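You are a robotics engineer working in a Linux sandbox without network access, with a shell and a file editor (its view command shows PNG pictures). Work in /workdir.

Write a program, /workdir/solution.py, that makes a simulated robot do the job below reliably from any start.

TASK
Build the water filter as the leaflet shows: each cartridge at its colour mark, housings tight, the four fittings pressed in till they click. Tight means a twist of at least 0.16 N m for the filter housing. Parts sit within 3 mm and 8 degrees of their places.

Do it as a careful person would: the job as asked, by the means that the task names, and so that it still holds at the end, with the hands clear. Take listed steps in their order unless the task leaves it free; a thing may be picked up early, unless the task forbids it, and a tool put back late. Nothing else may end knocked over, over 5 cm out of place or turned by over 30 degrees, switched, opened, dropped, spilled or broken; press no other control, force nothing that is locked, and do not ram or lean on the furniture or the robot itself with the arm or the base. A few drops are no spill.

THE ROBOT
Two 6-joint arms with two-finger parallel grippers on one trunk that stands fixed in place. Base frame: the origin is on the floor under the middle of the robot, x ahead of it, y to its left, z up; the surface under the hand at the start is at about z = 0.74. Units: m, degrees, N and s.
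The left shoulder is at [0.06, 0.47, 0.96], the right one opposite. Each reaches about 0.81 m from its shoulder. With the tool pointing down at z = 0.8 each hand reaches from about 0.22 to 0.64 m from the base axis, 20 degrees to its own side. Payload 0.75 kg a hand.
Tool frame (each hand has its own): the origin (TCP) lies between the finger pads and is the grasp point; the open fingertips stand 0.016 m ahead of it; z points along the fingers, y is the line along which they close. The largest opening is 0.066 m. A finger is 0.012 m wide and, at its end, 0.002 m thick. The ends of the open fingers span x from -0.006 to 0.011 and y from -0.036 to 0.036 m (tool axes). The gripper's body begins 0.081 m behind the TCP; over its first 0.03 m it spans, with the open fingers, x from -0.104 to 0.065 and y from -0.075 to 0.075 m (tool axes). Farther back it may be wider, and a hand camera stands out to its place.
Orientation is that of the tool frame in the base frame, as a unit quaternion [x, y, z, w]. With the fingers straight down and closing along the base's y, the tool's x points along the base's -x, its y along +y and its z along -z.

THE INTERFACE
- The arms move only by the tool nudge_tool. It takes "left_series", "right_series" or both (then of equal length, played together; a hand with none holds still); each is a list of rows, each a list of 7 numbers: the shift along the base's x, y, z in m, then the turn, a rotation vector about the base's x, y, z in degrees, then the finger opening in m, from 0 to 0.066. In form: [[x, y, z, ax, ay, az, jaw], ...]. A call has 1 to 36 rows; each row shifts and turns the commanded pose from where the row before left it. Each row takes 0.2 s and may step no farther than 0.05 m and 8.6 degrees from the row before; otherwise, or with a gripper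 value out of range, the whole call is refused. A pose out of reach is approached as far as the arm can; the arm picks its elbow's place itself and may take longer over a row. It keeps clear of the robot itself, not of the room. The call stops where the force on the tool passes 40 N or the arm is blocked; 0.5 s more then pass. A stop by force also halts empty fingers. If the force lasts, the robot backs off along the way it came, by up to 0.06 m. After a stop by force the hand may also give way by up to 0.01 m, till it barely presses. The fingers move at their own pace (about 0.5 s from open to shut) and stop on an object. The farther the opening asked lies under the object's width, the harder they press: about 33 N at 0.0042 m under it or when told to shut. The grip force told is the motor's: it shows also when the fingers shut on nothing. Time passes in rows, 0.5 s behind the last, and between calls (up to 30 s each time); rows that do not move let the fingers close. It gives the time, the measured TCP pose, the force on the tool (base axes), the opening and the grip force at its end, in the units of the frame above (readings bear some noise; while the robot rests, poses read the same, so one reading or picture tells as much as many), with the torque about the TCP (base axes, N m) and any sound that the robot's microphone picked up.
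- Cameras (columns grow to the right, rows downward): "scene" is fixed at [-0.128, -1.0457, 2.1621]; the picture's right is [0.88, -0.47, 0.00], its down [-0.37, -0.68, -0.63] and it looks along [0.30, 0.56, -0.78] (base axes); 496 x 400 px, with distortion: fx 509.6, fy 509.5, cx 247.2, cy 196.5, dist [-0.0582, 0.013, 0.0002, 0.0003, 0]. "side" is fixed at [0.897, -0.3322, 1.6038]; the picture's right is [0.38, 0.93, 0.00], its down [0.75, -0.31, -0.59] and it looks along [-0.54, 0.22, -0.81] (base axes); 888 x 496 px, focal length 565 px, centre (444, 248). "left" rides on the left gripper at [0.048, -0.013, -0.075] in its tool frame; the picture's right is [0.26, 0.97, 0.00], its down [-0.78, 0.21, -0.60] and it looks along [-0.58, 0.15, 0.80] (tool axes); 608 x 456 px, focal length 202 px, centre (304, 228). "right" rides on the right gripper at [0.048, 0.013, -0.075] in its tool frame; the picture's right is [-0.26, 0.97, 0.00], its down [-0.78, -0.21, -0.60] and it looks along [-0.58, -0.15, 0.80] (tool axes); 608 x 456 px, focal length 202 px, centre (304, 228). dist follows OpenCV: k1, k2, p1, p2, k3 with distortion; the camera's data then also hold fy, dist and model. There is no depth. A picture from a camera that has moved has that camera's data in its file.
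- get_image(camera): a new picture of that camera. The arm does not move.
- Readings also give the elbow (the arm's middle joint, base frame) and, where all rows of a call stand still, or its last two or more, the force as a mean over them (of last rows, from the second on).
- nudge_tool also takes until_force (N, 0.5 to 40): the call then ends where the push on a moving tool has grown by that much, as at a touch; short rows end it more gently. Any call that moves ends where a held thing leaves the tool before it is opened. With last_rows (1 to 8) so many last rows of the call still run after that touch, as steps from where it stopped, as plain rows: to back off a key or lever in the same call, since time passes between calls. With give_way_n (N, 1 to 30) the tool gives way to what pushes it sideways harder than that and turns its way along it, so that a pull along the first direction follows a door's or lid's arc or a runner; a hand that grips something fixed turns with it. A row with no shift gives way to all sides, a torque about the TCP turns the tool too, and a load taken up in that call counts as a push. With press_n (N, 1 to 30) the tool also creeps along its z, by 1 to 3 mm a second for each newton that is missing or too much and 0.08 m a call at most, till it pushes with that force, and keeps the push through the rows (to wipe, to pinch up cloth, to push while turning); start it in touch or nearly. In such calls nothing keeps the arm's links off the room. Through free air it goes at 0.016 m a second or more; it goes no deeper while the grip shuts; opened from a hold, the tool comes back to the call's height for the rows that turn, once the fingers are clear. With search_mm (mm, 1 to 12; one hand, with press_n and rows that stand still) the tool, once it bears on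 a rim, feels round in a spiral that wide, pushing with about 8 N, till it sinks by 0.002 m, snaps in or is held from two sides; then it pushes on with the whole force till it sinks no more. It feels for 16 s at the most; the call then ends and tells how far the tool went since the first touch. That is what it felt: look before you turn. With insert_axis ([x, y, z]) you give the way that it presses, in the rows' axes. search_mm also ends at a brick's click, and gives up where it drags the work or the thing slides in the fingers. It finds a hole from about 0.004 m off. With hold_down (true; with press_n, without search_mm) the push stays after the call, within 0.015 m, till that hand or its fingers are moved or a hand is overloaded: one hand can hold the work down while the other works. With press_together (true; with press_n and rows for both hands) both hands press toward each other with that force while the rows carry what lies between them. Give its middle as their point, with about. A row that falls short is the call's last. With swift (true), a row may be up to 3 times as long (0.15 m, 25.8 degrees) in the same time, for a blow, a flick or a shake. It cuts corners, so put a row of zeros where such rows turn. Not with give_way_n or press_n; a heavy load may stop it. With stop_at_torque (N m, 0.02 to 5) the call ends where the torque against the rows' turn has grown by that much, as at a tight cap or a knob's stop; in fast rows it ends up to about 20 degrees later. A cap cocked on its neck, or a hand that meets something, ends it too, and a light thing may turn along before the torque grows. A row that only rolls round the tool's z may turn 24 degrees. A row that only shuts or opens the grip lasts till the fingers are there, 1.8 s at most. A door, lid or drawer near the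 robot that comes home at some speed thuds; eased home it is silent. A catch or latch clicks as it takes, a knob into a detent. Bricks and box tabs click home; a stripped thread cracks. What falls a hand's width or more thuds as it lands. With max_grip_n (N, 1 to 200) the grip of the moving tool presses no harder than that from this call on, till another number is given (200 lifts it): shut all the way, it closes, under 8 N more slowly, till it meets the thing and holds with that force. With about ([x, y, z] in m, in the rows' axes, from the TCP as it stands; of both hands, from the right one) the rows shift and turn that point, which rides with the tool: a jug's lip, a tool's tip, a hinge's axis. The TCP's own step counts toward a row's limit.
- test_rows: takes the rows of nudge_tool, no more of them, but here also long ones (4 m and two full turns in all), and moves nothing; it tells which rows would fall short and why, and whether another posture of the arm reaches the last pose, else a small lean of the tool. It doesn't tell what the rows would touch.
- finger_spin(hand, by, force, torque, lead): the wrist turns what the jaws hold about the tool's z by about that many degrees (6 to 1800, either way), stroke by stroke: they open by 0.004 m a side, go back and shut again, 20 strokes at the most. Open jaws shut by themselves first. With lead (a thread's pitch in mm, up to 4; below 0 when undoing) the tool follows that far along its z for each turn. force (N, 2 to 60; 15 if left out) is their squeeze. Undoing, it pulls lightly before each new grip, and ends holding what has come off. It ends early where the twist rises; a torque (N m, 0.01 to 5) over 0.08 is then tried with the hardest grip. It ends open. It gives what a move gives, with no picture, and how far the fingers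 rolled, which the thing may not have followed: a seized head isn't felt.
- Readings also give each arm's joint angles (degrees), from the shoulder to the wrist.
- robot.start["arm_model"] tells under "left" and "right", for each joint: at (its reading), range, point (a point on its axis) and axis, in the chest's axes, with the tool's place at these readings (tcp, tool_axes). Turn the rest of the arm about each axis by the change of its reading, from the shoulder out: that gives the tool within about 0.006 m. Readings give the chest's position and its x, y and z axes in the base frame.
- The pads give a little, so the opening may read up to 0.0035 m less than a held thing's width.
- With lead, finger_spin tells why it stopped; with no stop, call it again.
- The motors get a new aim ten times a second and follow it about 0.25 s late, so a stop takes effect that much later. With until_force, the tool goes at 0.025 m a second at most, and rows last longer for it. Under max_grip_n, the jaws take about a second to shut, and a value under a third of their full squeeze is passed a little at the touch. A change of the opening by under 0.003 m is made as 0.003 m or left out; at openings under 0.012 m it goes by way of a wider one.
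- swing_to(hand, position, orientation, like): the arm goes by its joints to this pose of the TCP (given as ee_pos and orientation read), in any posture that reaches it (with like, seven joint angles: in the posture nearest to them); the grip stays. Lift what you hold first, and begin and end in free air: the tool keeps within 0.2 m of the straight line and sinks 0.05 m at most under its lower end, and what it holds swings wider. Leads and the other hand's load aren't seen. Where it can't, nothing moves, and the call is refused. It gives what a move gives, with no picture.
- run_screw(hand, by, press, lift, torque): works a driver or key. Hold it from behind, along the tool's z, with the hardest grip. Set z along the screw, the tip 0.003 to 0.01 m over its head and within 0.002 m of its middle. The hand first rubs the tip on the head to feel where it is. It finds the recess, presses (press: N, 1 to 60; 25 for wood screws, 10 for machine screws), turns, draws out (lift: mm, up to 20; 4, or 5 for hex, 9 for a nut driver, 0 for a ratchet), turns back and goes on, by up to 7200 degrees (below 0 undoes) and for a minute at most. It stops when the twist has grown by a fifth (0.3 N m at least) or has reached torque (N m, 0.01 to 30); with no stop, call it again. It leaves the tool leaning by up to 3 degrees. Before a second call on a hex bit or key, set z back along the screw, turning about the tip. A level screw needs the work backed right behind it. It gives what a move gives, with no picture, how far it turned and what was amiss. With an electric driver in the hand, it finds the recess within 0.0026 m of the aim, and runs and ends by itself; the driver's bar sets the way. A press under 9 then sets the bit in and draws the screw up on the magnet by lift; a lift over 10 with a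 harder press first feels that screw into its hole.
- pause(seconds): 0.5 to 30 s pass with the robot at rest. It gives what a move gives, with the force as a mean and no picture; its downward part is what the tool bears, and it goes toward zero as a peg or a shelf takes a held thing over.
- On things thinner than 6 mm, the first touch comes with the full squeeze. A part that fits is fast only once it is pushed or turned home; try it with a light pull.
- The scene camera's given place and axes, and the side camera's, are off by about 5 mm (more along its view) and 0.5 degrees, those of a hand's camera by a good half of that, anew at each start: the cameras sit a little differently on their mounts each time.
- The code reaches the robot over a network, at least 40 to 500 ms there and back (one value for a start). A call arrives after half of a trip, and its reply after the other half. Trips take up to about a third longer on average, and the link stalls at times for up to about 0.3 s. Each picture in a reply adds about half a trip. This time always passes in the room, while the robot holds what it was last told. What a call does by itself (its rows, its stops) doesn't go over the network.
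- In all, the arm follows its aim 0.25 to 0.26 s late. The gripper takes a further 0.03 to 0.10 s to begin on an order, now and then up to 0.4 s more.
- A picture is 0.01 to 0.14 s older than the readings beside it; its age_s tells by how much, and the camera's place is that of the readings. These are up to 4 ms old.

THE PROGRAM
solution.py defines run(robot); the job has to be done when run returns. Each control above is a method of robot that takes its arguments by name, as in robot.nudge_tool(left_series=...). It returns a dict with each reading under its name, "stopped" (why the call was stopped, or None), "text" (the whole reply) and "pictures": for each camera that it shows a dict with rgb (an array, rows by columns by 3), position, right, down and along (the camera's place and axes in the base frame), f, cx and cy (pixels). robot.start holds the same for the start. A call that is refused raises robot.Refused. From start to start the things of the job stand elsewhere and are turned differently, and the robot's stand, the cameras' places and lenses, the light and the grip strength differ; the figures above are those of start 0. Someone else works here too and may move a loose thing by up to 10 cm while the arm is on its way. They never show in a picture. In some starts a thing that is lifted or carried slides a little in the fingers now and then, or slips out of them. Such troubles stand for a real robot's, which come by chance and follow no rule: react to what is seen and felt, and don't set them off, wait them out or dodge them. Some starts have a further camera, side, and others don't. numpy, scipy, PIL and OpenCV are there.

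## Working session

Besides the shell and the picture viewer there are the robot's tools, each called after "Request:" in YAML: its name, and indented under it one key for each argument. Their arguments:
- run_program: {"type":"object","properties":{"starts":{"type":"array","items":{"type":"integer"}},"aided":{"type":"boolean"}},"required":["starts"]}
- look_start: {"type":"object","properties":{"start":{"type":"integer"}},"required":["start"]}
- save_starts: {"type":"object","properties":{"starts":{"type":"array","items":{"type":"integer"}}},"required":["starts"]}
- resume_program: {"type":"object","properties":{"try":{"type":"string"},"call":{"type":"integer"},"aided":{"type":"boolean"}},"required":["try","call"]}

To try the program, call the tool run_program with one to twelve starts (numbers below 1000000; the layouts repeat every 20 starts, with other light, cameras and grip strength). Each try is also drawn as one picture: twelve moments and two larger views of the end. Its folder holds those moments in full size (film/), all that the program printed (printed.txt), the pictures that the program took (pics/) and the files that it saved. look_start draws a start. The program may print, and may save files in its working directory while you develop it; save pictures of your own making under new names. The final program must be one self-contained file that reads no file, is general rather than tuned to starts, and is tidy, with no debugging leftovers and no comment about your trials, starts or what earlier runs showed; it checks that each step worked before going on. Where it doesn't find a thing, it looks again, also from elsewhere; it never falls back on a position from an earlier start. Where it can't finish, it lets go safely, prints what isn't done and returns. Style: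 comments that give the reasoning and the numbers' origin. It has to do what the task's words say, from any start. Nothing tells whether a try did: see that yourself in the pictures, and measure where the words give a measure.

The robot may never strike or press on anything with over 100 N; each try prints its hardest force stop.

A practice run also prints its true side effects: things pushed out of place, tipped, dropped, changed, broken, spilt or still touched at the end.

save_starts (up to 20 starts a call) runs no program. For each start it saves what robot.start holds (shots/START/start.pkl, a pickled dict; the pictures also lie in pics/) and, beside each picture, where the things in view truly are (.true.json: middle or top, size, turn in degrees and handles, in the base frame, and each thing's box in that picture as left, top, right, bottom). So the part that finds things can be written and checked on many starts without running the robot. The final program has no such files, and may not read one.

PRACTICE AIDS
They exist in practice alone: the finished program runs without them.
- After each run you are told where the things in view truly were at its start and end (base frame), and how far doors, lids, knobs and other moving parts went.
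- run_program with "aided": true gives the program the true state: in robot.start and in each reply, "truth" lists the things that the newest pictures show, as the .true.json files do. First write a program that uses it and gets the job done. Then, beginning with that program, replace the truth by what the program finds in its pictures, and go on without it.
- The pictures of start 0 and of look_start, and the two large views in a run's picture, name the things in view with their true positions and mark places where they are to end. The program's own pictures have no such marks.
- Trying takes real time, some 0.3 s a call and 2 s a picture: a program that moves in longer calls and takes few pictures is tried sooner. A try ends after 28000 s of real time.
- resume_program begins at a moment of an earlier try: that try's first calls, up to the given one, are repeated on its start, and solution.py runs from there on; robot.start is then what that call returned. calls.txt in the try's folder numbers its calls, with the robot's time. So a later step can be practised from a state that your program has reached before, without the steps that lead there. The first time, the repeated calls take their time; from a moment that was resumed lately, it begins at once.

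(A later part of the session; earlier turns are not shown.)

Request:
run_program:
  starts: [0,5,9,11,1,2,12,14,6,16,3,15]
  aided: true

```text
start 0: the program ran to its end; ended at 399 s after 132 calls; force stops 0; side effects: none; picture: runs/029_start0/film.png
truly, at the start (base frame, m): housing seal middle [0.321, -0.002, 0.765], turned -90.0 degrees; white sediment cartridge middle [0.425, 0.189, 0.793], turned 14.0 degrees; blue end plug middle [0.3, 0.262, 0.763], turned -130.0 degrees; housing seal middle [0.321, -0.09, 0.765], turned -90.0 degrees; black carbon cartridge middle [0.409, 0.321, 0.793], turned 151.0 degrees; blue end plug middle [0.364, 0.055, 0.763], turned -105.0 degrees; housing seal middle [0.321, -0.178, 0.765], turned -90.0 degrees; orange scale cartridge middle [0.431, 0.128, 0.793], turned -18.0 degrees; blue end plug middle [0.387, 0.249, 0.763], turned 130.0 degrees; filter housing middle [0.504, 0.13, 0.779], turned -89.0 degrees; filter housing middle [0.539, 0.252, 0.779], turned -1.0 degrees; filter housing middle [0.469, -0.311, 0.779], turned 57.0 degrees; chrome spout middle [0.511, -0.43, 0.822], turned -90.0 degrees; black handwheel middle [0.386, -0.117, 0.761], turned -110.0 degrees; inlet elbow middle [0.326, -0.454, 0.759], turned 94.0 degrees; flow meter middle [0.367, -0.317, 0.769], turned 68.0 degrees
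truly, at the end (base frame, m): housing seal middle [0.321, -0.002, 0.765], turned -90.0 degrees; white sediment cartridge middle [0.425, 0.189, 0.793], turned 14.0 degrees; blue end plug middle [0.3, 0.262, 0.763], turned -130.0 degrees; housing seal middle [0.321, -0.09, 0.765], turned -90.0 degrees; black carbon cartridge middle [0.51, -0.062, 0.829], turned 43.0 degrees; blue end plug middle [0.51, -0.062, 0.871], turned -121.0 degrees; housing seal middle [0.51, -0.062, 0.787], turned -100.0 degrees; orange scale cartridge middle [0.431, 0.128, 0.793], turned -18.0 degrees; blue end plug middle [0.387, 0.249, 0.763], turned 130.0 degrees; filter housing middle [0.504, 0.131, 0.779], turned -89.0 degrees; filter housing middle [0.539, 0.252, 0.779], turned -1.0 degrees; filter housing middle [0.51, -0.062, 0.842], turned 73.0 degrees; chrome spout middle [0.511, -0.43, 0.822], turned -90.0 degrees; black handwheel middle [0.386, -0.117, 0.761], turned -110.0 degrees; inlet elbow middle [0.326, -0.453, 0.759], turned 93.0 degrees; flow meter middle [0.367, -0.317, 0.769], turned 68.0 degrees

start 5: the program ran to its end; ended at 343 s after 133 calls; force stops 0; side effects: filter housing0 is still touched; picture: runs/029_start5/film.png
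truly, at the start (base frame, m): housing seal middle [0.321, 0.098, 0.765], turned -90.0 degrees; white sediment cartridge middle [0.376, 0.313, 0.793], turned 51.0 degrees; blue end plug middle [0.444, 0.231, 0.763], turned 15.0 degrees; housing seal middle [0.321, 0.01, 0.765], turned -90.0 degrees; black carbon cartridge middle [0.424, 0.411, 0.793], turned -153.0 degrees; blue end plug middle [0.308, 0.247, 0.763], turned -36.0 degrees; housing seal middle [0.321, -0.078, 0.765], turned -90.0 degrees; orange scale cartridge middle [0.381, 0.182, 0.793], turned 178.0 degrees; blue end plug middle [0.333, 0.176, 0.763], turned -105.0 degrees; filter housing middle [0.511, 0.235, 0.8], turned -90.0 degrees; filter housing middle [0.505, 0.321, 0.779], turned 30.0 degrees; filter housing middle [0.558, -0.207, 0.777], turned 50.0 degrees; chrome spout middle [0.511, -0.33, 0.822], turned -90.0 degrees; black handwheel middle [0.466, -0.192, 0.761], turned 129.0 degrees; inlet elbow middle [0.466, -0.273, 0.759], turned -89.0 degrees; flow meter middle [0.368, -0.179, 0.769], turned 7.0 degrees
truly, at the end (base frame, m): housing seal middle [0.51, 0.125, 0.787], turned -65.0 degrees; white sediment cartridge middle [0.511, 0.125, 0.829], turned 44.0 degrees; blue end plug middle [0.444, 0.231, 0.763], turned 15.0 degrees; housing seal middle [0.321, 0.01, 0.765], turned -90.0 degrees; black carbon cartridge middle [0.424, 0.411, 0.793], turned -153.0 degrees; blue end plug middle [0.511, 0.125, 0.871], turned 35.0 degrees; housing seal middle [0.321, -0.078, 0.765], turned -90.0 degrees; orange scale cartridge middle [0.381, 0.182, 0.793], turned 178.0 degrees; blue end plug middle [0.333, 0.176, 0.763], turned -105.0 degrees; filter housing middle [0.51, 0.125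, 0.842], turned 177.0 degrees; filter housing middle [0.505, 0.321, 0.779], turned 30.0 degrees; filter housing middle [0.559, -0.207, 0.777], turned 50.0 degrees; chrome spout middle [0.511, -0.33, 0.822], turned -90.0 degrees; black handwheel middle [0.466, -0.192, 0.761], turned 129.0 degrees; inlet elbow middle [0.466, -0.273, 0.759], turned -85.0 degrees; flow meter middle [0.368, -0.179, 0.769], turned 7.0 degrees

start 9: the program ran to its end; ended at 459 s after 170 calls; force stops 0; side effects: none; picture: runs/029_start9/film.png
truly, at the start (base frame, m): housing seal middle [0.421, 0.148, 0.765], turned -90.0 degrees; white sediment cartridge middle [0.508, 0.349, 0.793], turned -90.0 degrees; blue end plug middle [0.641, 0.349, 0.763], turned -93.0 degrees; housing seal middle [0.421, 0.06, 0.765], turned -90.0 degrees; black carbon cartridge middle [0.488, 0.457, 0.793], turned 22.0 degrees; blue end plug middle [0.419, 0.34, 0.763], turned 66.0 degrees; housing seal middle [0.421, -0.028, 0.765], turned -90.0 degrees; orange scale cartridge middle [0.527, 0.294, 0.793], turned 105.0 degrees; blue end plug middle [0.394, 0.392, 0.763], turned -20.0 degrees; filter housing middle [0.611, 0.285, 0.8], turned -90.0 degrees; filter housing middle [0.579, 0.421, 0.779], turned 76.0 degrees; filter housing middle [0.562, -0.257, 0.779], turned 0.0 degrees; chrome spout middle [0.611, -0.28, 0.822], turned -90.0 degrees; black handwheel middle [0.664, -0.186, 0.761], turned -142.0 degrees; inlet elbow middle [0.5, 0.148, 0.759], turned -67.0 degrees; flow meter middle [0.58, -0.188, 0.769], turned 80.0 degrees
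truly, at the end (base frame, m): housing seal middle [0.604, 0.002, 0.802], turned -17.0 degrees; white sediment cartridge middle [0.508, 0.349, 0.793], turned -90.0 degrees; blue end plug middle [0.641, 0.349, 0.763], turned -93.0 degrees; housing seal middle [0.421, 0.06, 0.765], turned -90.0 degrees; black carbon cartridge middle [0.488, 0.457, 0.793], turned 22.0 degrees; blue end plug middle [0.419, 0.34, 0.763], turned 66.0 degrees; housing seal middle [0.421, -0.028, 0.765], turned -90.0 degrees; orange scale cartridge middle [0.527, 0.294, 0.793], turned 105.0 degrees; blue end plug middle [0.394, 0.392, 0.763], turned -20.0 degrees; filter housing middle [0.611, 0.285, 0.8], turned -90.0 degrees; filter housing middle [0.579, 0.421, 0.779], turned 76.0 degrees; filter housing middle [0.562, -0.257, 0.779], turned 0.0 degrees; chrome spout middle [0.611, -0.28, 0.822], turned -90.0 degrees; black handwheel middle [0.664, -0.186, 0.761], turned -142.0 degrees; inlet elbow middle [0.5, 0.148, 0.759], turned -67.0 degrees; flow meter middle [0.58, -0.188, 0.769], turned 80.0 degrees

start 11: the program ran to its end; ended at 395 s after 147 calls; force stops 0; side effects: filter seal1 is still touched; picture: runs/029_start11/film.png
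truly, at the start (base frame, m): housing seal middle [0.421, 0.048, 0.765], turned -90.0 degrees; white sediment cartridge middle [0.547, 0.268, 0.793], turned 172.0 degrees; blue end plug middle [0.499, 0.075, 0.763], turned 106.0 degrees; housing seal middle [0.421, -0.04, 0.765], turned -90.0 degrees; black carbon cartridge middle [0.526, 0.368, 0.793], turned -79.0 degrees; blue end plug middle [0.504, 0.185, 0.763], turned 175.0 degrees; housing seal middle [0.421, -0.128, 0.765], turned -90.0 degrees; orange scale cartridge middle [0.443, 0.124, 0.793], turned -133.0 degrees; blue end plug middle [0.549, 0.185, 0.763], turned 90.0 degrees; filter housing middle [0.64, 0.205, 0.779], turned 31.0 degrees; filter housing middle [0.611, 0.285, 0.8], turned -90.0 degrees; filter housing middle [0.666, -0.31, 0.777], turned -144.0 degrees; chrome spout middle [0.611, -0.38, 0.822], turned -90.0 degrees; black handwheel middle [0.513, -0.305, 0.761], turned -105.0 degrees; inlet elbow middle [0.414, -0.363, 0.759], turned 90.0 degrees; flow meter middle [0.383, -0.191, 0.769], turned -129.0 degrees
truly, at the end (base frame, m): housing seal middle [0.421, 0.048, 0.765], turned -90.0 degrees; white sediment cartridge middle [0.547, 0.268, 0.793], turned 172.0 degrees; blue end plug middle [0.499, 0.075, 0.763], turned 106.0 degrees; housing seal middle [0.61, -0.008, 0.824], turned -121.0 degrees; black carbon cartridge middle [0.526, 0.368, 0.793], turned -79.0 degrees; blue end plug middle [0.504, 0.185, 0.763], turned 175.0 degrees; housing seal middle [0.421, -0.128, 0.765], turned -90.0 degrees; orange scale cartridge middle [0.443, 0.124, 0.793], turned -133.0 degrees; blue end plug middle [0.549, 0.185, 0.763], turned 90.0 degrees; filter housing middle [0.64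, 0.205, 0.779], turned 31.0 degrees; filter housing middle [0.611, 0.285, 0.8], turned -90.0 degrees; filter housing middle [0.666, -0.31, 0.777], turned -144.0 degrees; chrome spout middle [0.611, -0.38, 0.822], turned -90.0 degrees; black handwheel middle [0.513, -0.305, 0.761], turned -105.0 degrees; inlet elbow middle [0.414, -0.363, 0.759], turned 90.0 degrees; flow meter middle [0.383, -0.191, 0.769], turned -129.0 degrees

start 1: the program ran to its end; ended at 364 s after 160 calls; force stops 0; side effects: none; picture: runs/029_start1/film.png
truly, at the start (base frame, m): housing seal middle [0.321, 0.198, 0.765], turned -90.0 degrees; white sediment cartridge middle [0.408, 0.399, 0.793], turned -90.0 degrees; blue end plug middle [0.328, 0.259, 0.763], turned -14.0 degrees; housing seal middle [0.321, 0.11, 0.765], turned -90.0 degrees; black carbon cartridge middle [0.408, 0.473, 0.793], turned -90.0 degrees; blue end plug middle [0.628, 0.369, 0.752], turned 168.0 degrees; housing seal middle [0.321, 0.022, 0.765], turned -90.0 degrees; orange scale cartridge middle [0.392, 0.289, 0.793], turned 79.0 degrees; blue end plug middle [0.452, 0.308, 0.763], turned -161.0 degrees; filter housing middle [0.511, 0.335, 0.8], turned -90.0 degrees; filter housing middle [0.556, 0.437, 0.777], turned -98.0 degrees; filter housing middle [0.627, -0.297, 0.768], turned 124.0 degrees; chrome spout middle [0.511, -0.23, 0.822], turned -90.0 degrees; black handwheel middle [0.399, 0.024, 0.761], turned -86.0 degrees; inlet elbow middle [0.349, -0.156, 0.759], turned 124.0 degrees; flow meter middle [0.564, -0.094, 0.769], turned -60.0 degrees
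truly, at the end (base frame, m): housing seal middle [0.507, 0.14, 0.787], turned -19.0 degrees; white sediment cartridge middle [0.505, 0.227, 0.829], turned -105.0 degrees; blue end plug middle [0.328, 0.259, 0.763], turned -14.0 degrees; housing seal middle [0.508, 0.053, 0.8], turned -30.0 degrees; black carbon cartridge middle [0.507, 0.14, 0.829], turned -163.0 degrees; blue end plug middle [0.628, 0.369, 0.752], turned 168.0 degrees; housing seal middle [0.505, 0.227, 0.787], turned -73.0 degrees; orange scale cartridge middle [0.392, 0.289, 0.793], turned 79.0 degrees; blue end plug middle [0.452, 0.308, 0.763], turned -161.0 degrees; filter housing middle [0.511, 0.335, 0.8], turned -90.0 degrees; filter housing middle [0.556, 0.437, 0.777], turned -98.0 degrees; filter housing middle [0.627, -0.297, 0.768], turned 124.0 degrees; chrome spout middle [0.511, -0.23, 0.822], turned -90.0 degrees; black handwheel middle [0.399, 0.024, 0.761], turned -86.0 degrees; inlet elbow middle [0.349, -0.156, 0.759], turned 123.0 degrees; flow meter middle [0.564, -0.094, 0.769], turned -60.0 degrees

start 2: the program ran to its end; ended at 342 s after 159 calls; force stops 0; side effects: filter plug0 is still touched; filter cartridge1 is still touched; picture: runs/029_start2/film.png
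truly, at the start (base frame, m): housing seal middle [0.321, 0.148, 0.765], turned -90.0 degrees; white sediment cartridge middle [0.44, 0.374, 0.793], turned -171.0 degrees; blue end plug middle [0.363, 0.207, 0.763], turned 105.0 degrees; housing seal middle [0.321, 0.06, 0.765], turned -90.0 degrees; black carbon cartridge middle [0.41, 0.538, 0.758], turned 0.0 degrees; blue end plug middle [0.636, 0.415, 0.752], turned -7.0 degrees; housing seal middle [0.321, -0.028, 0.765], turned -90.0 degrees; orange scale cartridge middle [0.408, 0.275, 0.793], turned -90.0 degrees; blue end plug middle [0.308, 0.346, 0.762], turned 22.0 degrees; filter housing middle [0.511, 0.285, 0.8], turned -90.0 degrees; filter housing middle [0.511, 0.385, 0.8], turned -90.0 degrees; filter housing middle [0.535, -0.162, 0.779], turned 48.0 degrees; chrome spout middle [0.511, -0.28, 0.822], turned -90.0 degrees; black handwheel middle [0.425, -0.249, 0.761], turned -24.0 degrees; inlet elbow middle [0.38, -0.034, 0.759], turned -171.0 degrees; flow meter middle [0.363, -0.088, 0.769], turned -8.0 degrees
truly, at the end (base frame, m): housing seal middle [0.51, 0.176, 0.787], turned -46.0 degrees; white sediment cartridge middle [0.51, 0.175, 0.829], turned 167.0 degrees; blue end plug middle [0.51, 0.088, 0.874], turned -2.0 degrees; housing seal middle [0.51, 0.001, 0.787], turned -120.0 degrees; black carbon cartridge middle [0.51, 0.088, 0.829], turned -165.0 degrees; blue end plug middle [0.636, 0.415, 0.752], turned -7.0 degrees; housing seal middle [0.51, 0.088, 0.787], turned -63.0 degrees; orange scale cartridge middle [0.51, 0.001, 0.829], turned -4.0 degrees; blue end plug middle [0.308, 0.346, 0.762], turned 22.0 degrees; filter housing middle [0.511, 0.285, 0.8], turned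 -90.0 degrees; filter housing middle [0.511, 0.385, 0.8], turned -90.0 degrees; filter housing middle [0.535, -0.162, 0.779], turned 48.0 degrees; chrome spout middle [0.511, -0.28, 0.822], turned -90.0 degrees; black handwheel middle [0.425, -0.249, 0.761], turned -24.0 degrees; inlet elbow middle [0.38, -0.033, 0.759], turned -170.0 degrees; flow meter middle [0.363, -0.088, 0.769], turned -8.0 degrees

start 12: the program ran to its end; ended at 381 s after 156 calls; force stops 0; side effects: none; picture: runs/029_start12/film.png
truly, at the start (base frame, m): housing seal middle [0.321, 0.048, 0.765], turned -90.0 degrees; white sediment cartridge middle [0.411, 0.269, 0.793], turned 22.0 degrees; blue end plug middle [0.351, 0.131, 0.763], turned 59.0 degrees; housing seal middle [0.321, -0.04, 0.765], turned -90.0 degrees; black carbon cartridge middle [0.343, 0.357, 0.793], turned 11.0 degrees; blue end plug middle [0.593, 0.22, 0.753], turned 90.0 degrees; housing seal middle [0.321, -0.128, 0.765], turned -90.0 degrees; orange scale cartridge middle [0.408, 0.175, 0.793], turned -90.0 degrees; blue end plug middle [0.353, 0.288, 0.763], turned 80.0 degrees; filter housing middle [0.511, 0.185, 0.8], turned -90.0 degrees; filter housing middle [0.511, 0.285, 0.8], turned -90.0 degrees; filter housing middle [0.552, -0.275, 0.778], turned 101.0 degrees; chrome spout middle [0.511, -0.38, 0.822], turned -90.0 degrees; black handwheel middle [0.38, -0.248, 0.761], turned 165.0 degrees; inlet elbow middle [0.434, -0.274, 0.759], turned 141.0 degrees; flow meter middle [0.447, -0.333, 0.769], turned 165.0 degrees
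truly, at the end (base frame, m): housing seal middle [0.508, -0.011, 0.787], turned -139.0 degrees; white sediment cartridge middle [0.411, 0.269, 0.793], turned 22.0 degrees; blue end plug middle [0.351, 0.131, 0.763], turned 59.0 degrees; housing seal middle [0.321, -0.04, 0.765], turned -90.0 degrees; black carbon cartridge middle [0.343, 0.357, 0.793], turned 11.0 degrees; blue end plug middle [0.593, 0.22, 0.753], turned 90.0 degrees; housing seal middle [0.512, 0.076, 0.803], turned -101.0 degrees; orange scale cartridge middle [0.408, 0.175, 0.793], turned -90.0 degrees; blue end plug middle [0.353, 0.288, 0.763], turned 80.0 degrees; filter housing middle [0.511, 0.185, 0.8], turned -90.0 degrees; filter housing middle [0.511, 0.285, 0.8], turned -90.0 degrees; filter housing middle [0.552, -0.275, 0.778], turned 101.0 degrees; chrome spout middle [0.511, -0.38, 0.822], turned -90.0 degrees; black handwheel middle [0.38, -0.248, 0.761], turned 165.0 degrees; inlet elbow middle [0.434, -0.274, 0.759], turned 141.0 degrees; flow meter middle [0.447, -0.333, 0.769], turned 165.0 degrees

start 14: the program ran to its end; ended at 390 s after 187 calls; force stops 0; side effects: none; picture: runs/029_start14/film.png
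truly, at the start (base frame, m): housing seal middle [0.371, 0.098, 0.765], turned -90.0 degrees; white sediment cartridge middle [0.442, 0.298, 0.793], turned 163.0 degrees; blue end plug middle [0.411, 0.208, 0.763], turned -81.0 degrees; housing seal middle [0.371, 0.01, 0.765], turned -90.0 degrees; black carbon cartridge middle [0.493, 0.489, 0.758], turned 1.0 degrees; blue end plug middle [0.455, 0.353, 0.763], turned -175.0 degrees; housing seal middle [0.371, -0.078, 0.765], turned -90.0 degrees; orange scale cartridge middle [0.458, 0.225, 0.793], turned -90.0 degrees; blue end plug middle [0.542, 0.324, 0.763], turned -116.0 degrees; filter housing middle [0.523, 0.228, 0.779], turned 177.0 degrees; filter housing middle [0.644, 0.287, 0.774], turned 51.0 degrees; filter housing middle [0.574, -0.237, 0.779], turned -77.0 degrees; chrome spout middle [0.561, -0.33, 0.822], turned -90.0 degrees; black handwheel middle [0.432, -0.006, 0.761], turned -103.0 degrees; inlet elbow middle [0.495, -0.298, 0.759], turned 179.0 degrees; flow meter middle [0.346, -0.264, 0.769], turned 12.0 degrees
truly, at the end (base frame, m): housing seal middle [0.56, 0.125, 0.787], turned -63.0 degrees; white sediment cartridge middle [0.56, 0.125, 0.829], turned -164.0 degrees; blue end plug middle [0.56, -0.049, 0.871], turned -131.0 degrees; housing seal middle [0.56, -0.049, 0.787], turned -87.0 degrees; black carbon cartridge middle [0.56, 0.038, 0.829], turned -29.0 degrees; blue end plug middle [0.56, 0.125, 0.871], turned -59.0 degrees; housing seal middle [0.56, 0.038, 0.787], turned -68.0 degrees; orange scale cartridge middle [0.56, -0.049, 0.829], turned -58.0 degrees; blue end plug middle [0.56, 0.038, 0.871], turned -96.0 degrees; filter housing middle [0.523,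 0.228, 0.779], turned 177.0 degrees; filter housing middle [0.644, 0.287, 0.774], turned 51.0 degrees; filter housing middle [0.574, -0.237, 0.779], turned -77.0 degrees; chrome spout middle [0.561, -0.33, 0.822], turned -90.0 degrees; black handwheel middle [0.432, -0.006, 0.761], turned -103.0 degrees; inlet elbow middle [0.495, -0.298, 0.759], turned 179.0 degrees; flow meter middle [0.346, -0.264, 0.769], turned 12.0 degrees

start 6: the program ran to its end; ended at 564 s after 198 calls; force stops 0; side effects: none; picture: runs/029_start6/film.png
truly, at the start (base frame, m): housing seal middle [0.371, 0.148, 0.765], turned -90.0 degrees; white sediment cartridge middle [0.52, 0.377, 0.793], turned -94.0 degrees; blue end plug middle [0.412, 0.367, 0.763], turned -79.0 degrees; housing seal middle [0.371, 0.06, 0.765], turned -90.0 degrees; black carbon cartridge middle [0.469, 0.449, 0.793], turned -96.0 degrees; blue end plug middle [0.466, 0.33, 0.763], turned -108.0 degrees; housing seal middle [0.371, -0.028, 0.765], turned -90.0 degrees; orange scale cartridge middle [0.437, 0.262, 0.793], turned 158.0 degrees; blue end plug middle [0.337, 0.397, 0.763], turned -8.0 degrees; filter housing middle [0.584, 0.296, 0.779], turned -2.0 degrees; filter housing middle [0.612, 0.391, 0.778], turned 76.0 degrees; filter housing middle [0.561, -0.165, 0.8], turned -90.0 degrees; chrome spout middle [0.561, -0.28, 0.822], turned -90.0 degrees; black handwheel middle [0.318, -0.231, 0.755], turned 27.0 degrees; inlet elbow middle [0.503, -0.183, 0.759], turned 71.0 degrees; flow meter middle [0.405, -0.306, 0.769], turned 162.0 degrees
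truly, at the end (base frame, m): housing seal middle [0.371, 0.148, 0.765], turned -90.0 degrees; white sediment cartridge middle [0.52, 0.377, 0.793], turned -94.0 degrees; blue end plug middle [0.412, 0.367, 0.763], turned -79.0 degrees; housing seal middle [0.371, 0.06, 0.765], turned -90.0 degrees; black carbon cartridge middle [0.469, 0.449, 0.793], turned -96.0 degrees; blue end plug middle [0.466, 0.33, 0.763], turned -108.0 degrees; housing seal middle [0.371, -0.028, 0.765], turned -90.0 degrees; orange scale cartridge middle [0.437, 0.262, 0.793], turned 158.0 degrees; blue end plug middle [0.337, 0.397, 0.763], turned -8.0 degrees; filter housing middle [0.584, 0.296, 0.779], turned -2.0 degrees; filter housing middle [0.612, 0.391, 0.778], turned 76.0 degrees; filter housing middle [0.554, -0.192, 0.8], turned -90.0 degrees; chrome spout middle [0.561, -0.28, 0.822], turned -90.0 degrees; black handwheel middle [0.318, -0.231, 0.755], turned 26.0 degrees; inlet elbow middle [0.496, 0.052, 0.803], turned -155.0 degrees; flow meter middle [0.405, -0.306, 0.769], turned 162.0 degrees

start 16: the program ran to its end; ended at 536 s after 167 calls; force stops 0; side effects: none; picture: runs/029_start16/film.png
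truly, at the start (base frame, m): housing seal middle [0.371, 0.148, 0.765], turned -90.0 degrees; white sediment cartridge middle [0.476, 0.332, 0.793], turned -179.0 degrees; blue end plug middle [0.43, 0.188, 0.763], turned -31.0 degrees; housing seal middle [0.371, 0.06, 0.765], turned -90.0 degrees; black carbon cartridge middle [0.402, 0.467, 0.793], turned -108.0 degrees; blue end plug middle [0.636, 0.297, 0.751], turned -167.0 degrees; housing seal middle [0.371, -0.028, 0.765], turned -90.0 degrees; orange scale cartridge middle [0.39, 0.286, 0.793], turned 170.0 degrees; blue end plug middle [0.385, 0.368, 0.763], turned -146.0 degrees; filter housing middle [0.561, 0.285, 0.8], turned -90.0 degrees; filter housing middle [0.537, 0.392, 0.779], turned -37.0 degrees; filter housing middle [0.526, -0.224, 0.779], turned -13.0 degrees; chrome spout middle [0.561, -0.28, 0.822], turned -90.0 degrees; black handwheel middle [0.444, 0.048, 0.761], turned -33.0 degrees; inlet elbow middle [0.376, -0.228, 0.759], turned 11.0 degrees; flow meter middle [0.683, -0.211, 0.758], turned -171.0 degrees
truly, at the end (base frame, m): housing seal middle [0.371, 0.148, 0.765], turned -90.0 degrees; white sediment cartridge middle [0.476, 0.332, 0.793], turned -179.0 degrees; blue end plug middle [0.43, 0.188, 0.763], turned -31.0 degrees; housing seal middle [0.371, 0.06, 0.765], turned -90.0 degrees; black carbon cartridge middle [0.402, 0.467, 0.793], turned -108.0 degrees; blue end plug middle [0.636, 0.297, 0.751], turned -167.0 degrees; housing seal middle [0.371, -0.028, 0.765], turned -90.0 degrees; orange scale cartridge middle [0.39, 0.286, 0.793], turned 170.0 degrees; blue end plug middle [0.385, 0.368, 0.763], turned -146.0 degrees; filter housing middle [0.561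, 0.285, 0.8], turned -90.0 degrees; filter housing middle [0.537, 0.392, 0.779], turned -37.0 degrees; filter housing middle [0.526, -0.224, 0.779], turned -13.0 degrees; chrome spout middle [0.561, -0.28, 0.822], turned -90.0 degrees; black handwheel middle [0.444, 0.048, 0.761], turned -33.0 degrees; inlet elbow middle [0.497, 0.052, 0.803], turned -161.0 degrees; flow meter middle [0.683, -0.211, 0.758], turned -171.0 degrees

start 3: the program ran to its end; ended at 389 s after 157 calls; force stops 0; side effects: filter knob is still touched; picture: runs/029_start3/film.png
truly, at the start (base frame, m): housing seal middle [0.421, -0.002, 0.765], turned -90.0 degrees; white sediment cartridge middle [0.507, 0.183, 0.793], turned -52.0 degrees; blue end plug middle [0.445, 0.161, 0.763], turned 156.0 degrees; housing seal middle [0.421, -0.09, 0.765], turned -90.0 degrees; black carbon cartridge middle [0.528, 0.276, 0.793], turned 28.0 degrees; blue end plug middle [0.496, 0.043, 0.763], turned -154.0 degrees; housing seal middle [0.421, -0.178, 0.765], turned -90.0 degrees; orange scale cartridge middle [0.389, 0.122, 0.793], turned 115.0 degrees; blue end plug middle [0.399, 0.216, 0.763], turned 118.0 degrees; filter housing middle [0.611, 0.135, 0.8], turned -90.0 degrees; filter housing middle [0.612, 0.231, 0.779], turned 36.0 degrees; filter housing middle [0.722, -0.318, 0.768], turned 28.0 degrees; chrome spout middle [0.611, -0.43, 0.822], turned -90.0 degrees; black handwheel middle [0.559, -0.392, 0.761], turned -35.0 degrees; inlet elbow middle [0.504, -0.073, 0.759], turned -157.0 degrees; flow meter middle [0.482, -0.14, 0.769], turned -9.0 degrees
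truly, at the end (base frame, m): housing seal middle [0.421, -0.002, 0.765], turned -90.0 degrees; white sediment cartridge middle [0.507, 0.183, 0.793], turned -52.0 degrees; blue end plug middle [0.445, 0.161, 0.763], turned 156.0 degrees; housing seal middle [0.421, -0.09, 0.765], turned -90.0 degrees; black carbon cartridge middle [0.528, 0.276, 0.793], turned 28.0 degrees; blue end plug middle [0.496, 0.043, 0.763], turned -154.0 degrees; housing seal middle [0.421, -0.178, 0.765], turned -90.0 degrees; orange scale cartridge middle [0.389, 0.122, 0.793], turned 115.0 degrees; blue end plug middle [0.399, 0.216, 0.763], turned 118.0 degrees; filter housing middle [0.611, 0.135, 0.8], turned -90.0 degrees; filter housing middle [0.613, 0.231, 0.779], turned 36.0 degrees; filter housing middle [0.722, -0.318, 0.768], turned 28.0 degrees; chrome spout middle [0.625, -0.252, 0.856], turned -89.0 degrees; black handwheel middle [0.564, -0.224, 0.825], turned 107.0 degrees; inlet elbow middle [0.542, -0.018, 0.804], turned -89.0 degrees; flow meter middle [0.55, -0.106, 0.801], turned -89.0 degrees

start 15: the program ran to its end; ended at 483 s after 166 calls; force stops 0; side effects: none; picture: runs/029_start15/film.png
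truly, at the start (base frame, m): housing seal middle [0.371, 0.198, 0.765], turned -90.0 degrees; white sediment cartridge middle [0.428, 0.419, 0.793], turned -1.0 degrees; blue end plug middle [0.392, 0.33, 0.763], turned 9.0 degrees; housing seal middle [0.371, 0.11, 0.765], turned -90.0 degrees; black carbon cartridge middle [0.439, 0.51, 0.793], turned 51.0 degrees; blue end plug middle [0.308, 0.346, 0.753], turned -93.0 degrees; housing seal middle [0.371, 0.022, 0.765], turned -90.0 degrees; orange scale cartridge middle [0.458, 0.325, 0.793], turned -90.0 degrees; blue end plug middle [0.343, 0.414, 0.763], turned -164.0 degrees; filter housing middle [0.628, 0.354, 0.776], turned 35.0 degrees; filter housing middle [0.592, 0.453, 0.778], turned 20.0 degrees; filter housing middle [0.476, -0.133, 0.779], turned 71.0 degrees; chrome spout middle [0.561, -0.23, 0.822], turned -90.0 degrees; black handwheel middle [0.434, -0.214, 0.761], turned 162.0 degrees; inlet elbow middle [0.509, -0.251, 0.759], turned -177.0 degrees; flow meter middle [0.609, -0.218, 0.769], turned -42.0 degrees
truly, at the end (base frame, m): housing seal middle [0.371, 0.198, 0.765], turned -90.0 degrees; white sediment cartridge middle [0.428, 0.419, 0.793], turned -1.0 degrees; blue end plug middle [0.392, 0.33, 0.763], turned 9.0 degrees; housing seal middle [0.371, 0.11, 0.765], turned -90.0 degrees; black carbon cartridge middle [0.439, 0.51, 0.793], turned 51.0 degrees; blue end plug middle [0.308, 0.346, 0.753], turned -93.0 degrees; housing seal middle [0.371, 0.022, 0.765], turned -90.0 degrees; orange scale cartridge middle [0.458, 0.325, 0.793], turned -90.0 degrees; blue end plug middle [0.343, 0.414, 0.763], turned -164.0 degrees; filter housing middle [0.629, 0.354, 0.776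], turned 35.0 degrees; filter housing middle [0.592, 0.453, 0.778], turned 20.0 degrees; filter housing middle [0.476, -0.133, 0.779], turned 71.0 degrees; chrome spout middle [0.561, -0.231, 0.823], turned -90.0 degrees; black handwheel middle [0.434, -0.214, 0.761], turned 162.0 degrees; inlet elbow middle [0.491, 0.183, 0.804], turned -93.0 degrees; flow meter middle [0.609, -0.218, 0.769], turned -42.0 degrees
```

```bash
cd /workdir; for s in 0 5; do echo == $s; cut -c1-200 runs/029_start$s/log.txt; done
```

```text
== 0
#40 t101 stock ora1.22 plu1.46 plu1.32 plu1.29 hou1.07 hou0.96 hou0.95 bla1.07 sea1.04 sea1.03 sea0.93 whi1.20 han1.11 elb1.21 met1.01 spo0.77 ['whi', 'bla', 'ora']
#40 t101 CHECKPOINT 0
#40 t101 STEP sea0 [0.0 -88.3 14.3] tilt 0 wall 419
#40 t101  route seal 3.4 right row 5  
#42 t135   confirm True 0.70 0.68 moved [0.4 0.1 0.1] T-B[0.0 -0.2 -0.3] t0/0
#44 t140   hold w3.2 lean 30 T-B[0.1 1.0 1.6] t3/0
#46 t142   inhand 0.76/0.75 at [1.1 -86.4 38.3] moved [-0.2 1.1 2.3] T-B[-0.5 0.2 -1.3] t2/4 w3.2
#46 t142  route seal 1.3 right row 5  
#48 t147   inhand 0.60/0.61 at [188.3 28.1 69.3] moved [-1.1 0.6 -0.9] T-B[0.1 -0.6 0.7] t2/1 w3.2
#50 t152   inhand 0.52/0.51 at [191.2 28.1 60.9] moved [-0.5 -0.6 -0.6] T-B[0.2 -0.8 0.2] t14/15 w3.2
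#51 t155   push 0 err [1.6 1.0 2.6 0.1 -0.4 -0.2] T-B[0.4 -0.9 1.3] t12/14 Fz0.0
#52 t158   push 0 err [2.6 0.9 -0.7 0.3 -0.5 -0.6] T-B[1.1 -0.4 1.6] t12/13 Fz-2.8
#53 t163   push 1.5 err [1.6 0.4 2.9 0.2 -0.3 0.3] T-B[0.1 -0.4 1.7] t3/0 Fz2.8
#54 t166   let go
#55 t166   check True q0.48 [-0.6 -0.0 -0.0 -0.0 0.0 0.1] T-B[0.9 -0.0 0.0] t0/0 slip [-0.1 -0.1 -0.1]
#55 t166 DONE sea0 in 65
#55 t166 CHECKPOINT 1
#55 t166 STEP bla3 [88.2 410.7 42.0] tilt 0 wall 626
#55 t166  route black  1.9 left row 9  
#58 t178   confirm True 0.69 0.35 moved [0.1 0.4 -0.3] T-B[0.1 -0.6 0.3] t0/0
#61 t185   hold w35.4 lean 45 T-B[0.1 -0.6 0.3] t0/0
#63 t187   inhand 0.60/0.59 at [86.9 412.0 26.7] moved [-0.5 0.0 0.1] T-B[0.2 -0.5 0.3] t0/0 w35.4
#63 t187  route black  0.7 left row 9  
#65 t195   inhand 0.54/0.54 at [190.5 25.3 67.5] moved [0.1 -1.1 -1.0] T-B[-0.6 0.0 -0.5] t1/1 w35.4
#70 t206   push 1.5 err [-0.0 -0.1 -0.8 0.2 -0.1 0.3] T-B[0.3 -0.0 -0.2] t0/0 Fz1.8
#71 t206   inhand 0.50/0.50 at [188.9 28.1 50.1] moved [-0.2 0.5 -0.1] T-B[0.5 -0.5 -0.1] t0/0 w35.4
#72 t209   push 1 err [-0.1 0.2 0.2 0.1 -0.1 0.2] T-B[0.3 -0.2 -0.2] t0/0 Fz4.5
#73 t212   let go
#74 t212   check True q0.82 [0.7 0.1 -0.0 0.0 0.0 -0.1] T-B[-0.7 -0.0 0.0] t0/0 slip [0.2 -0.2 0.0]
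#74 t212 DONE bla3 in 46
#74 t212 CHECKPOINT 4
#74 t212 STEP plu6 [42.9 145.3 12.1] tilt 0 wall 808
#74 t212  route plug 6.6 right row 59  
#77 t224   confirm True 0.69 0.77 moved [0.7 -0.9 0.0] T-B[-0.1 0.2 -0.1] t0/0
#79 t229   hold w24.3 lean 15 T-B[-0.1 0.2 -0.1] t0/0
#81 t231   LOW share 0.44
#81 t231   inhand 0.65/0.66 at [42.7 143.4 24.2] moved [0.2 0.3 0.6] T-B[-0.3 0.1 -0.2] t0/0 w24.3
#81 t231  route plug 2.0 right row 59  
#83 t236   inhand 0.65/0.67 at [192.3 26.7 132.4] moved [-0.3 -0.1 -0.5] T-B[-0.7 -0.0 -0.4] t0/1 w24.3
#89 t248   push 1.5 err [0.5 -0.3 -2.5 0.1 0.1 -0.2] T-B[-0.1 0.3 -0.5] t0/0 Fz2.7
#90 t248   inhand 0.70/0.71 at [189.5 27.1 110.7] moved [-0.0 -0.2 0.2] T-B[-0.1 0.5 -0.7] t0/0 w24.3
#91 t251   push 1 err [0.7 -0.1 2.5 -0.0 -0.0 -0.1] T-B[-0.4 0.1 -0.5] t0/0 Fz2.4
#92 t254   let go
#93 t254   check True q0.80 [0.6 0.3 -0.0 -0.0 0.0 0.8] T-B[-0.3 -0.3 0.0] t0/0 slip [-0.0 -0.2 0.1]
#93 t254 DONE plu6 in 42
#93 t254 CHECKPOINT 7
#93 t254 STEP hou9 [148.2 -221.9 27.5] tilt 92 wall 974
#93 t254  route housin 2.4 right row 45  
#95 t261   confirm True 0.38 0.55 moved [-0.1 0.3 -0.2] T-B[0.4 0.2 0.7] t91/92
#97 t266   hold w50.0 lean 22 T-B[0.5 0.3 -0.3] t91/92
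#99 t269   inhand 0.40/0.40 at [106.1 -195.9 55.8] moved [-0.0 -0.2 -0.0] T-B[0.6 0.1 -0.3] t91/92 w50.0
#99 t269  route housin 1.1 right row 45  
#101 t276   LOW share 0.00
#101 t276   inhand 0.33/0.32 at [185.4 29.9 138.3] moved [-0.4 -0.1 0.2] T-B[-0.3 0.5 -0.3] t0/0 w50.0
#107 t289   push 1.5 err [0.8 -0.6 0.3 -0.2 -0.2 0.0] T-B[-0.4 0.6 -0.2] t0/0 Fz4.8
#108 t289   LOW share 0.38
#108 t289   inhand 0.38/0.38 at [189.1 26.8 49.0] moved [-0.3 0.0 -0.3] T-B[-0.1 0.6 0.0] t0/1 w50.0
#109 t293   let go
#109 t293   stroke right lean 35 z 82 angle 135
#115 t315   sweep 0+135 Tz 0.08 F [-6.7 -9.2 1.6] w51.7 T-B[-0.1 -0.0 -1.0] t0/0 slip [0.4 -0.2 0.0]
#118 t330   sweep 135+135 Tz 0.13 F [-6.9 -7.9 2.8] w51.7 T-B[-0.2 0.1 -2.0] t0/0 slip [0.5 -0.3 0.1]
#121 t345   sweep 270+135 Tz 0.12 F [-5.1 -5.7 2.3] w51.7 T-B[-0.2 0.3 -3.0] t0/0 slip [0.5 -0.5 0.0]
#124 t360   sweep 405+135 Tz 0.09 F [-6.2 -8.5 2.8] w51.5 T-B[-0.3 0.2 -4.0] t0/0 slip [0.6 -0.4 0.0]
#127 t376   sweep 540+135 Tz -0.01 F [-2.0 -3.3 3.9] w51.5 T-B[-0.3 0.2 -5.0] t0/0 slip [0.6 -0.4 0.0]
#130 t390   sweep 675+135 Tz 0.11 F [-4.6 -7.1 1.5] w51.5 T-B[-0.4 0.3 -7.0] t0/0 slip [0.6 -0.5 0.0]
#132 t398 LATE
#132 t398 END cpu 60 wall 1506
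== 5
#40 t88 stock ora1.46 plu1.35 plu1.33 plu1.28 hou0.99 hou0.82 hou0.82 bla1.29 sea1.02 sea0.96 sea0.84 whi1.06 han1.04 elb1.30 met1.15 spo0.70 ['whi', 'bla', 'ora']
#40 t88 CHECKPOINT 0
#40 t88 STEP sea1 [-0.2 88.3 14.2] tilt 0 wall 428
#40 t88  route seal 3.4 left row 10  
#42 t123   confirm True 0.54 0.52 moved [0.6 -0.4 0.1] T-B[0.1 -0.3 -0.3] t0/1
#45 t128   hold w2.9 lean 16 T-B[2.9 -2.5 -0.3] t1/1
#47 t130   hold w2.9 lean 16 T-B[-0.4 0.8 0.3] t1/2
#47 t130   inhand 0.27/0.67 at [2.8 84.6 36.7] moved [3.3 -2.9 0.0] T-B[-0.4 0.8 0.3] t1/2 w2.9
#47 t130  route seal 0.8 left row 11  
#49 t135   inhand 0.54/0.54 at [188.8 118.0 69.0] moved [-0.5 -0.2 -0.3] T-B[-0.4 0.5 1.0] t2/0 w2.9
#51 t138   inhand 0.53/0.53 at [187.8 113.5 61.5] moved [-0.1 0.2 -0.2] T-B[-1.0 -0.1 0.6] t15/13 w2.9
#52 t140   push 0 err [0.7 0.1 0.9 -0.2 -0.3 0.2] T-B[-0.7 -0.5 1.2] t15/14 Fz2.9
#53 t142   push 0 err [-2.1 -5.7 1.5 -0.6 -0.4 -0.5] T-B[-0.8 0.1 1.5] t15/14 Fz0.1
#54 t146   push 1.5 err [-0.2 -2.1 0.7 -0.2 -0.1 -0.3] T-B[-0.1 0.5 0.9] t3/0 Fz1.4
#55 t149   let go
#56 t149   check True q0.55 [0.1 -0.7 -0.0 -0.0 -0.0 -1.7] T-B[0.3 -0.5 0.0] t0/0 slip [0.0 -0.0 0.1]
#56 t149 DONE sea1 in 61
#56 t149 CHECKPOINT 2
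#56 t149 STEP whi4 [55.2 302.8 42.1] tilt 0 wall 616
#56 t149  route white  1.2 left row 0  
#58 t154   confirm True 0.78 0.50 moved [0.2 -0.0 -0.1] T-B[0.1 -0.3 -0.0] t0/0
#61 t160   hold w35.6 lean 0 T-B[0.5 -0.5 -0.0] t0/0
#63 t162   LOW share 0.00
#63 t162   inhand 0.58/0.58 at [54.0 302.2 27.3] moved [-0.2 0.1 -0.1] T-B[0.7 -0.9 -0.3] t0/1 w35.6
#63 t162  route white  0.5 left row 0  
#65 t167   inhand 0.50/0.36 at [190.0 114.6 69.4] moved [-0.1 -0.1 0.4] T-B[0.4 -0.1 -0.4] t0/0 w35.6
#70 t176   push 1.5 err [0.1 -0.6 -2.5 -0.1 -0.1 0.3] T-B[0.3 -0.6 -0.4] t0/0 Fz0.5
#71 t176   inhand 0.48/0.34 at [189.1 115.4 48.4] moved [-0.0 0.2 -0.0] T-B[0.3 -0.8 -0.4] t0/0 w35.6
#72 t178   push 1 err [-0.2 -0.7 0.6 0.1 0.1 0.0] T-B[0.6 -0.6 -0.6] t0/0 Fz4.2
#73 t181   let go
#74 t181   check True q0.53 [-0.3 -0.6 -0.0 -0.1 0.2 4.6] T-B[0.5 -0.8 0.0] t0/0 slip [0.2 0.1 0.1]
#74 t181 DONE whi4 in 32
#74 t181 CHECKPOINT 5
#74 t181 STEP plu7 [-12.9 237.4 12.1] tilt 0 wall 743
#74 t181  route plug 5.4 left row 60  
#76 t187   confirm True 0.50 0.03 moved [0.2 -0.8 -0.1] T-B[0.1 -0.0 0.0] t0/0
#78 t191   hold w24.4 lean 0 T-B[1.4 -0.6 1.0] t1/0
#80 t193   inhand 0.40/0.46 at [-10.6 234.7 29.7] moved [0.4 -0.8 0.8] T-B[1.0 0.8 0.3] t1/0 w24.4
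#80 t193  route plug 1.9 left row 60  
#82 t198   inhand 0.35/0.38 at [187.9 114.3 128.7] moved [-0.4 -0.6 -0.9] T-B[0.5 -0.8 0.3] t1/0 w24.4
#87 t206   push 1.5 err [0.5 -0.5 -1.1 0.1 -0.0 -0.1] T-B[-0.1 0.1 0.1] t1/0 Fz1.1
#88 t206   inhand 0.35/0.36 at [189.4 115.8 111.9] moved [-0.2 0.3 -0.0] T-B[0.1 -0.2 0.1] t1/0 w24.4
#89 t208   push 1 err [-0.1 -0.8 0.3 -0.2 -0.1 -0.0] T-B[0.4 -0.5 0.8] t1/0 Fz1.0
#90 t212   let go
#91 t212   check True q0.52 [-0.1 -0.6 -0.0 -0.0 -0.0 1.7] T-B[0.4 -0.8 0.0] t0/0 slip [0.1 0.1 0.1]
#91 t212 DONE plu7 in 30
#91 t212 CHECKPOINT 8
#91 t212 STEP hou10 [189.8 225.0 48.9] tilt 0 wall 874
#91 t212  route housin 1.2 left row 49  
#93 t216   LOW share 0.50
#93 t216   confirm False 0.41 0.12 moved [0.0 0.0 0.0] T-B[0.6 -0.4 0.1] t0/0
#97 t225   hunted housing q0.96 [189.8 225.1 48.8] T-B[0.7 -0.6 0.2] t0/0
#97 t225  route housin 1.2 left row 49  
#99 t232   confirm False 0.43 0.14 moved [0.0 0.0 0.0] T-B[0.7 -0.6 0.2] t0/0
#104 t241   hold w51.4 lean 15 T-B[0.6 -0.6 0.2] t0/0
#106 t243   inhand 0.34/0.32 at [188.1 226.8 26.9] moved [0.3 0.0 0.9] T-B[0.2 -0.1 0.1] t1/0 w51.4
#106 t243  route housin 0.4 left row 49  
#108 t248   inhand 0.36/0.35 at [188.9 115.4 139.3] moved [0.1 -0.3 -0.8] T-B[0.2 -0.5 -0.3] t1/1 w51.4
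#113 t257   push 1.5 err [0.3 -1.0 0.6 -0.1 -0.1 0.0] T-B[0.0 -0.5 -0.6] t0/0 Fz5.2
#114 t257   inhand 0.35/0.32 at [188.8 115.3 49.5] moved [-0.1 0.0 -0.1] T-B[0.1 -0.5 -0.5] t0/1 w51.4
#115 t261   let go
#115 t261   stroke left lean 0 z 80 angle 210
#121 t284   sweep 0+210 Tz 0.13 F [-1.2 0.7 0.0] w51.9 T-B[0.1 -1.4 -2.0] t0/0 slip [0.1 0.2 -0.0]
#125 t304   sweep 210+210 Tz 0.12 F [4.8 -4.0 -0.9] w52.1 T-B[0.0 -1.3 -3.0] t0/0 slip [-0.1 0.2 -0.1]
#129 t324   sweep 421+210 Tz 0.09 F [7.0 -5.4 0.7] w51.5 T-B[-0.1 -1.3 -5.0] t0/0 slip [-0.0 0.2 -0.2]
#133 t342   sweep 631+210 Tz 0.17 F [-0.8 0.7 -0.3] w51.9 T-B[-0.2 -1.4 -7.0] t0/0 slip [-0.1 0.3 -0.2]
#133 t342 LATE
#133 t342 END cpu 68 wall 1522
```

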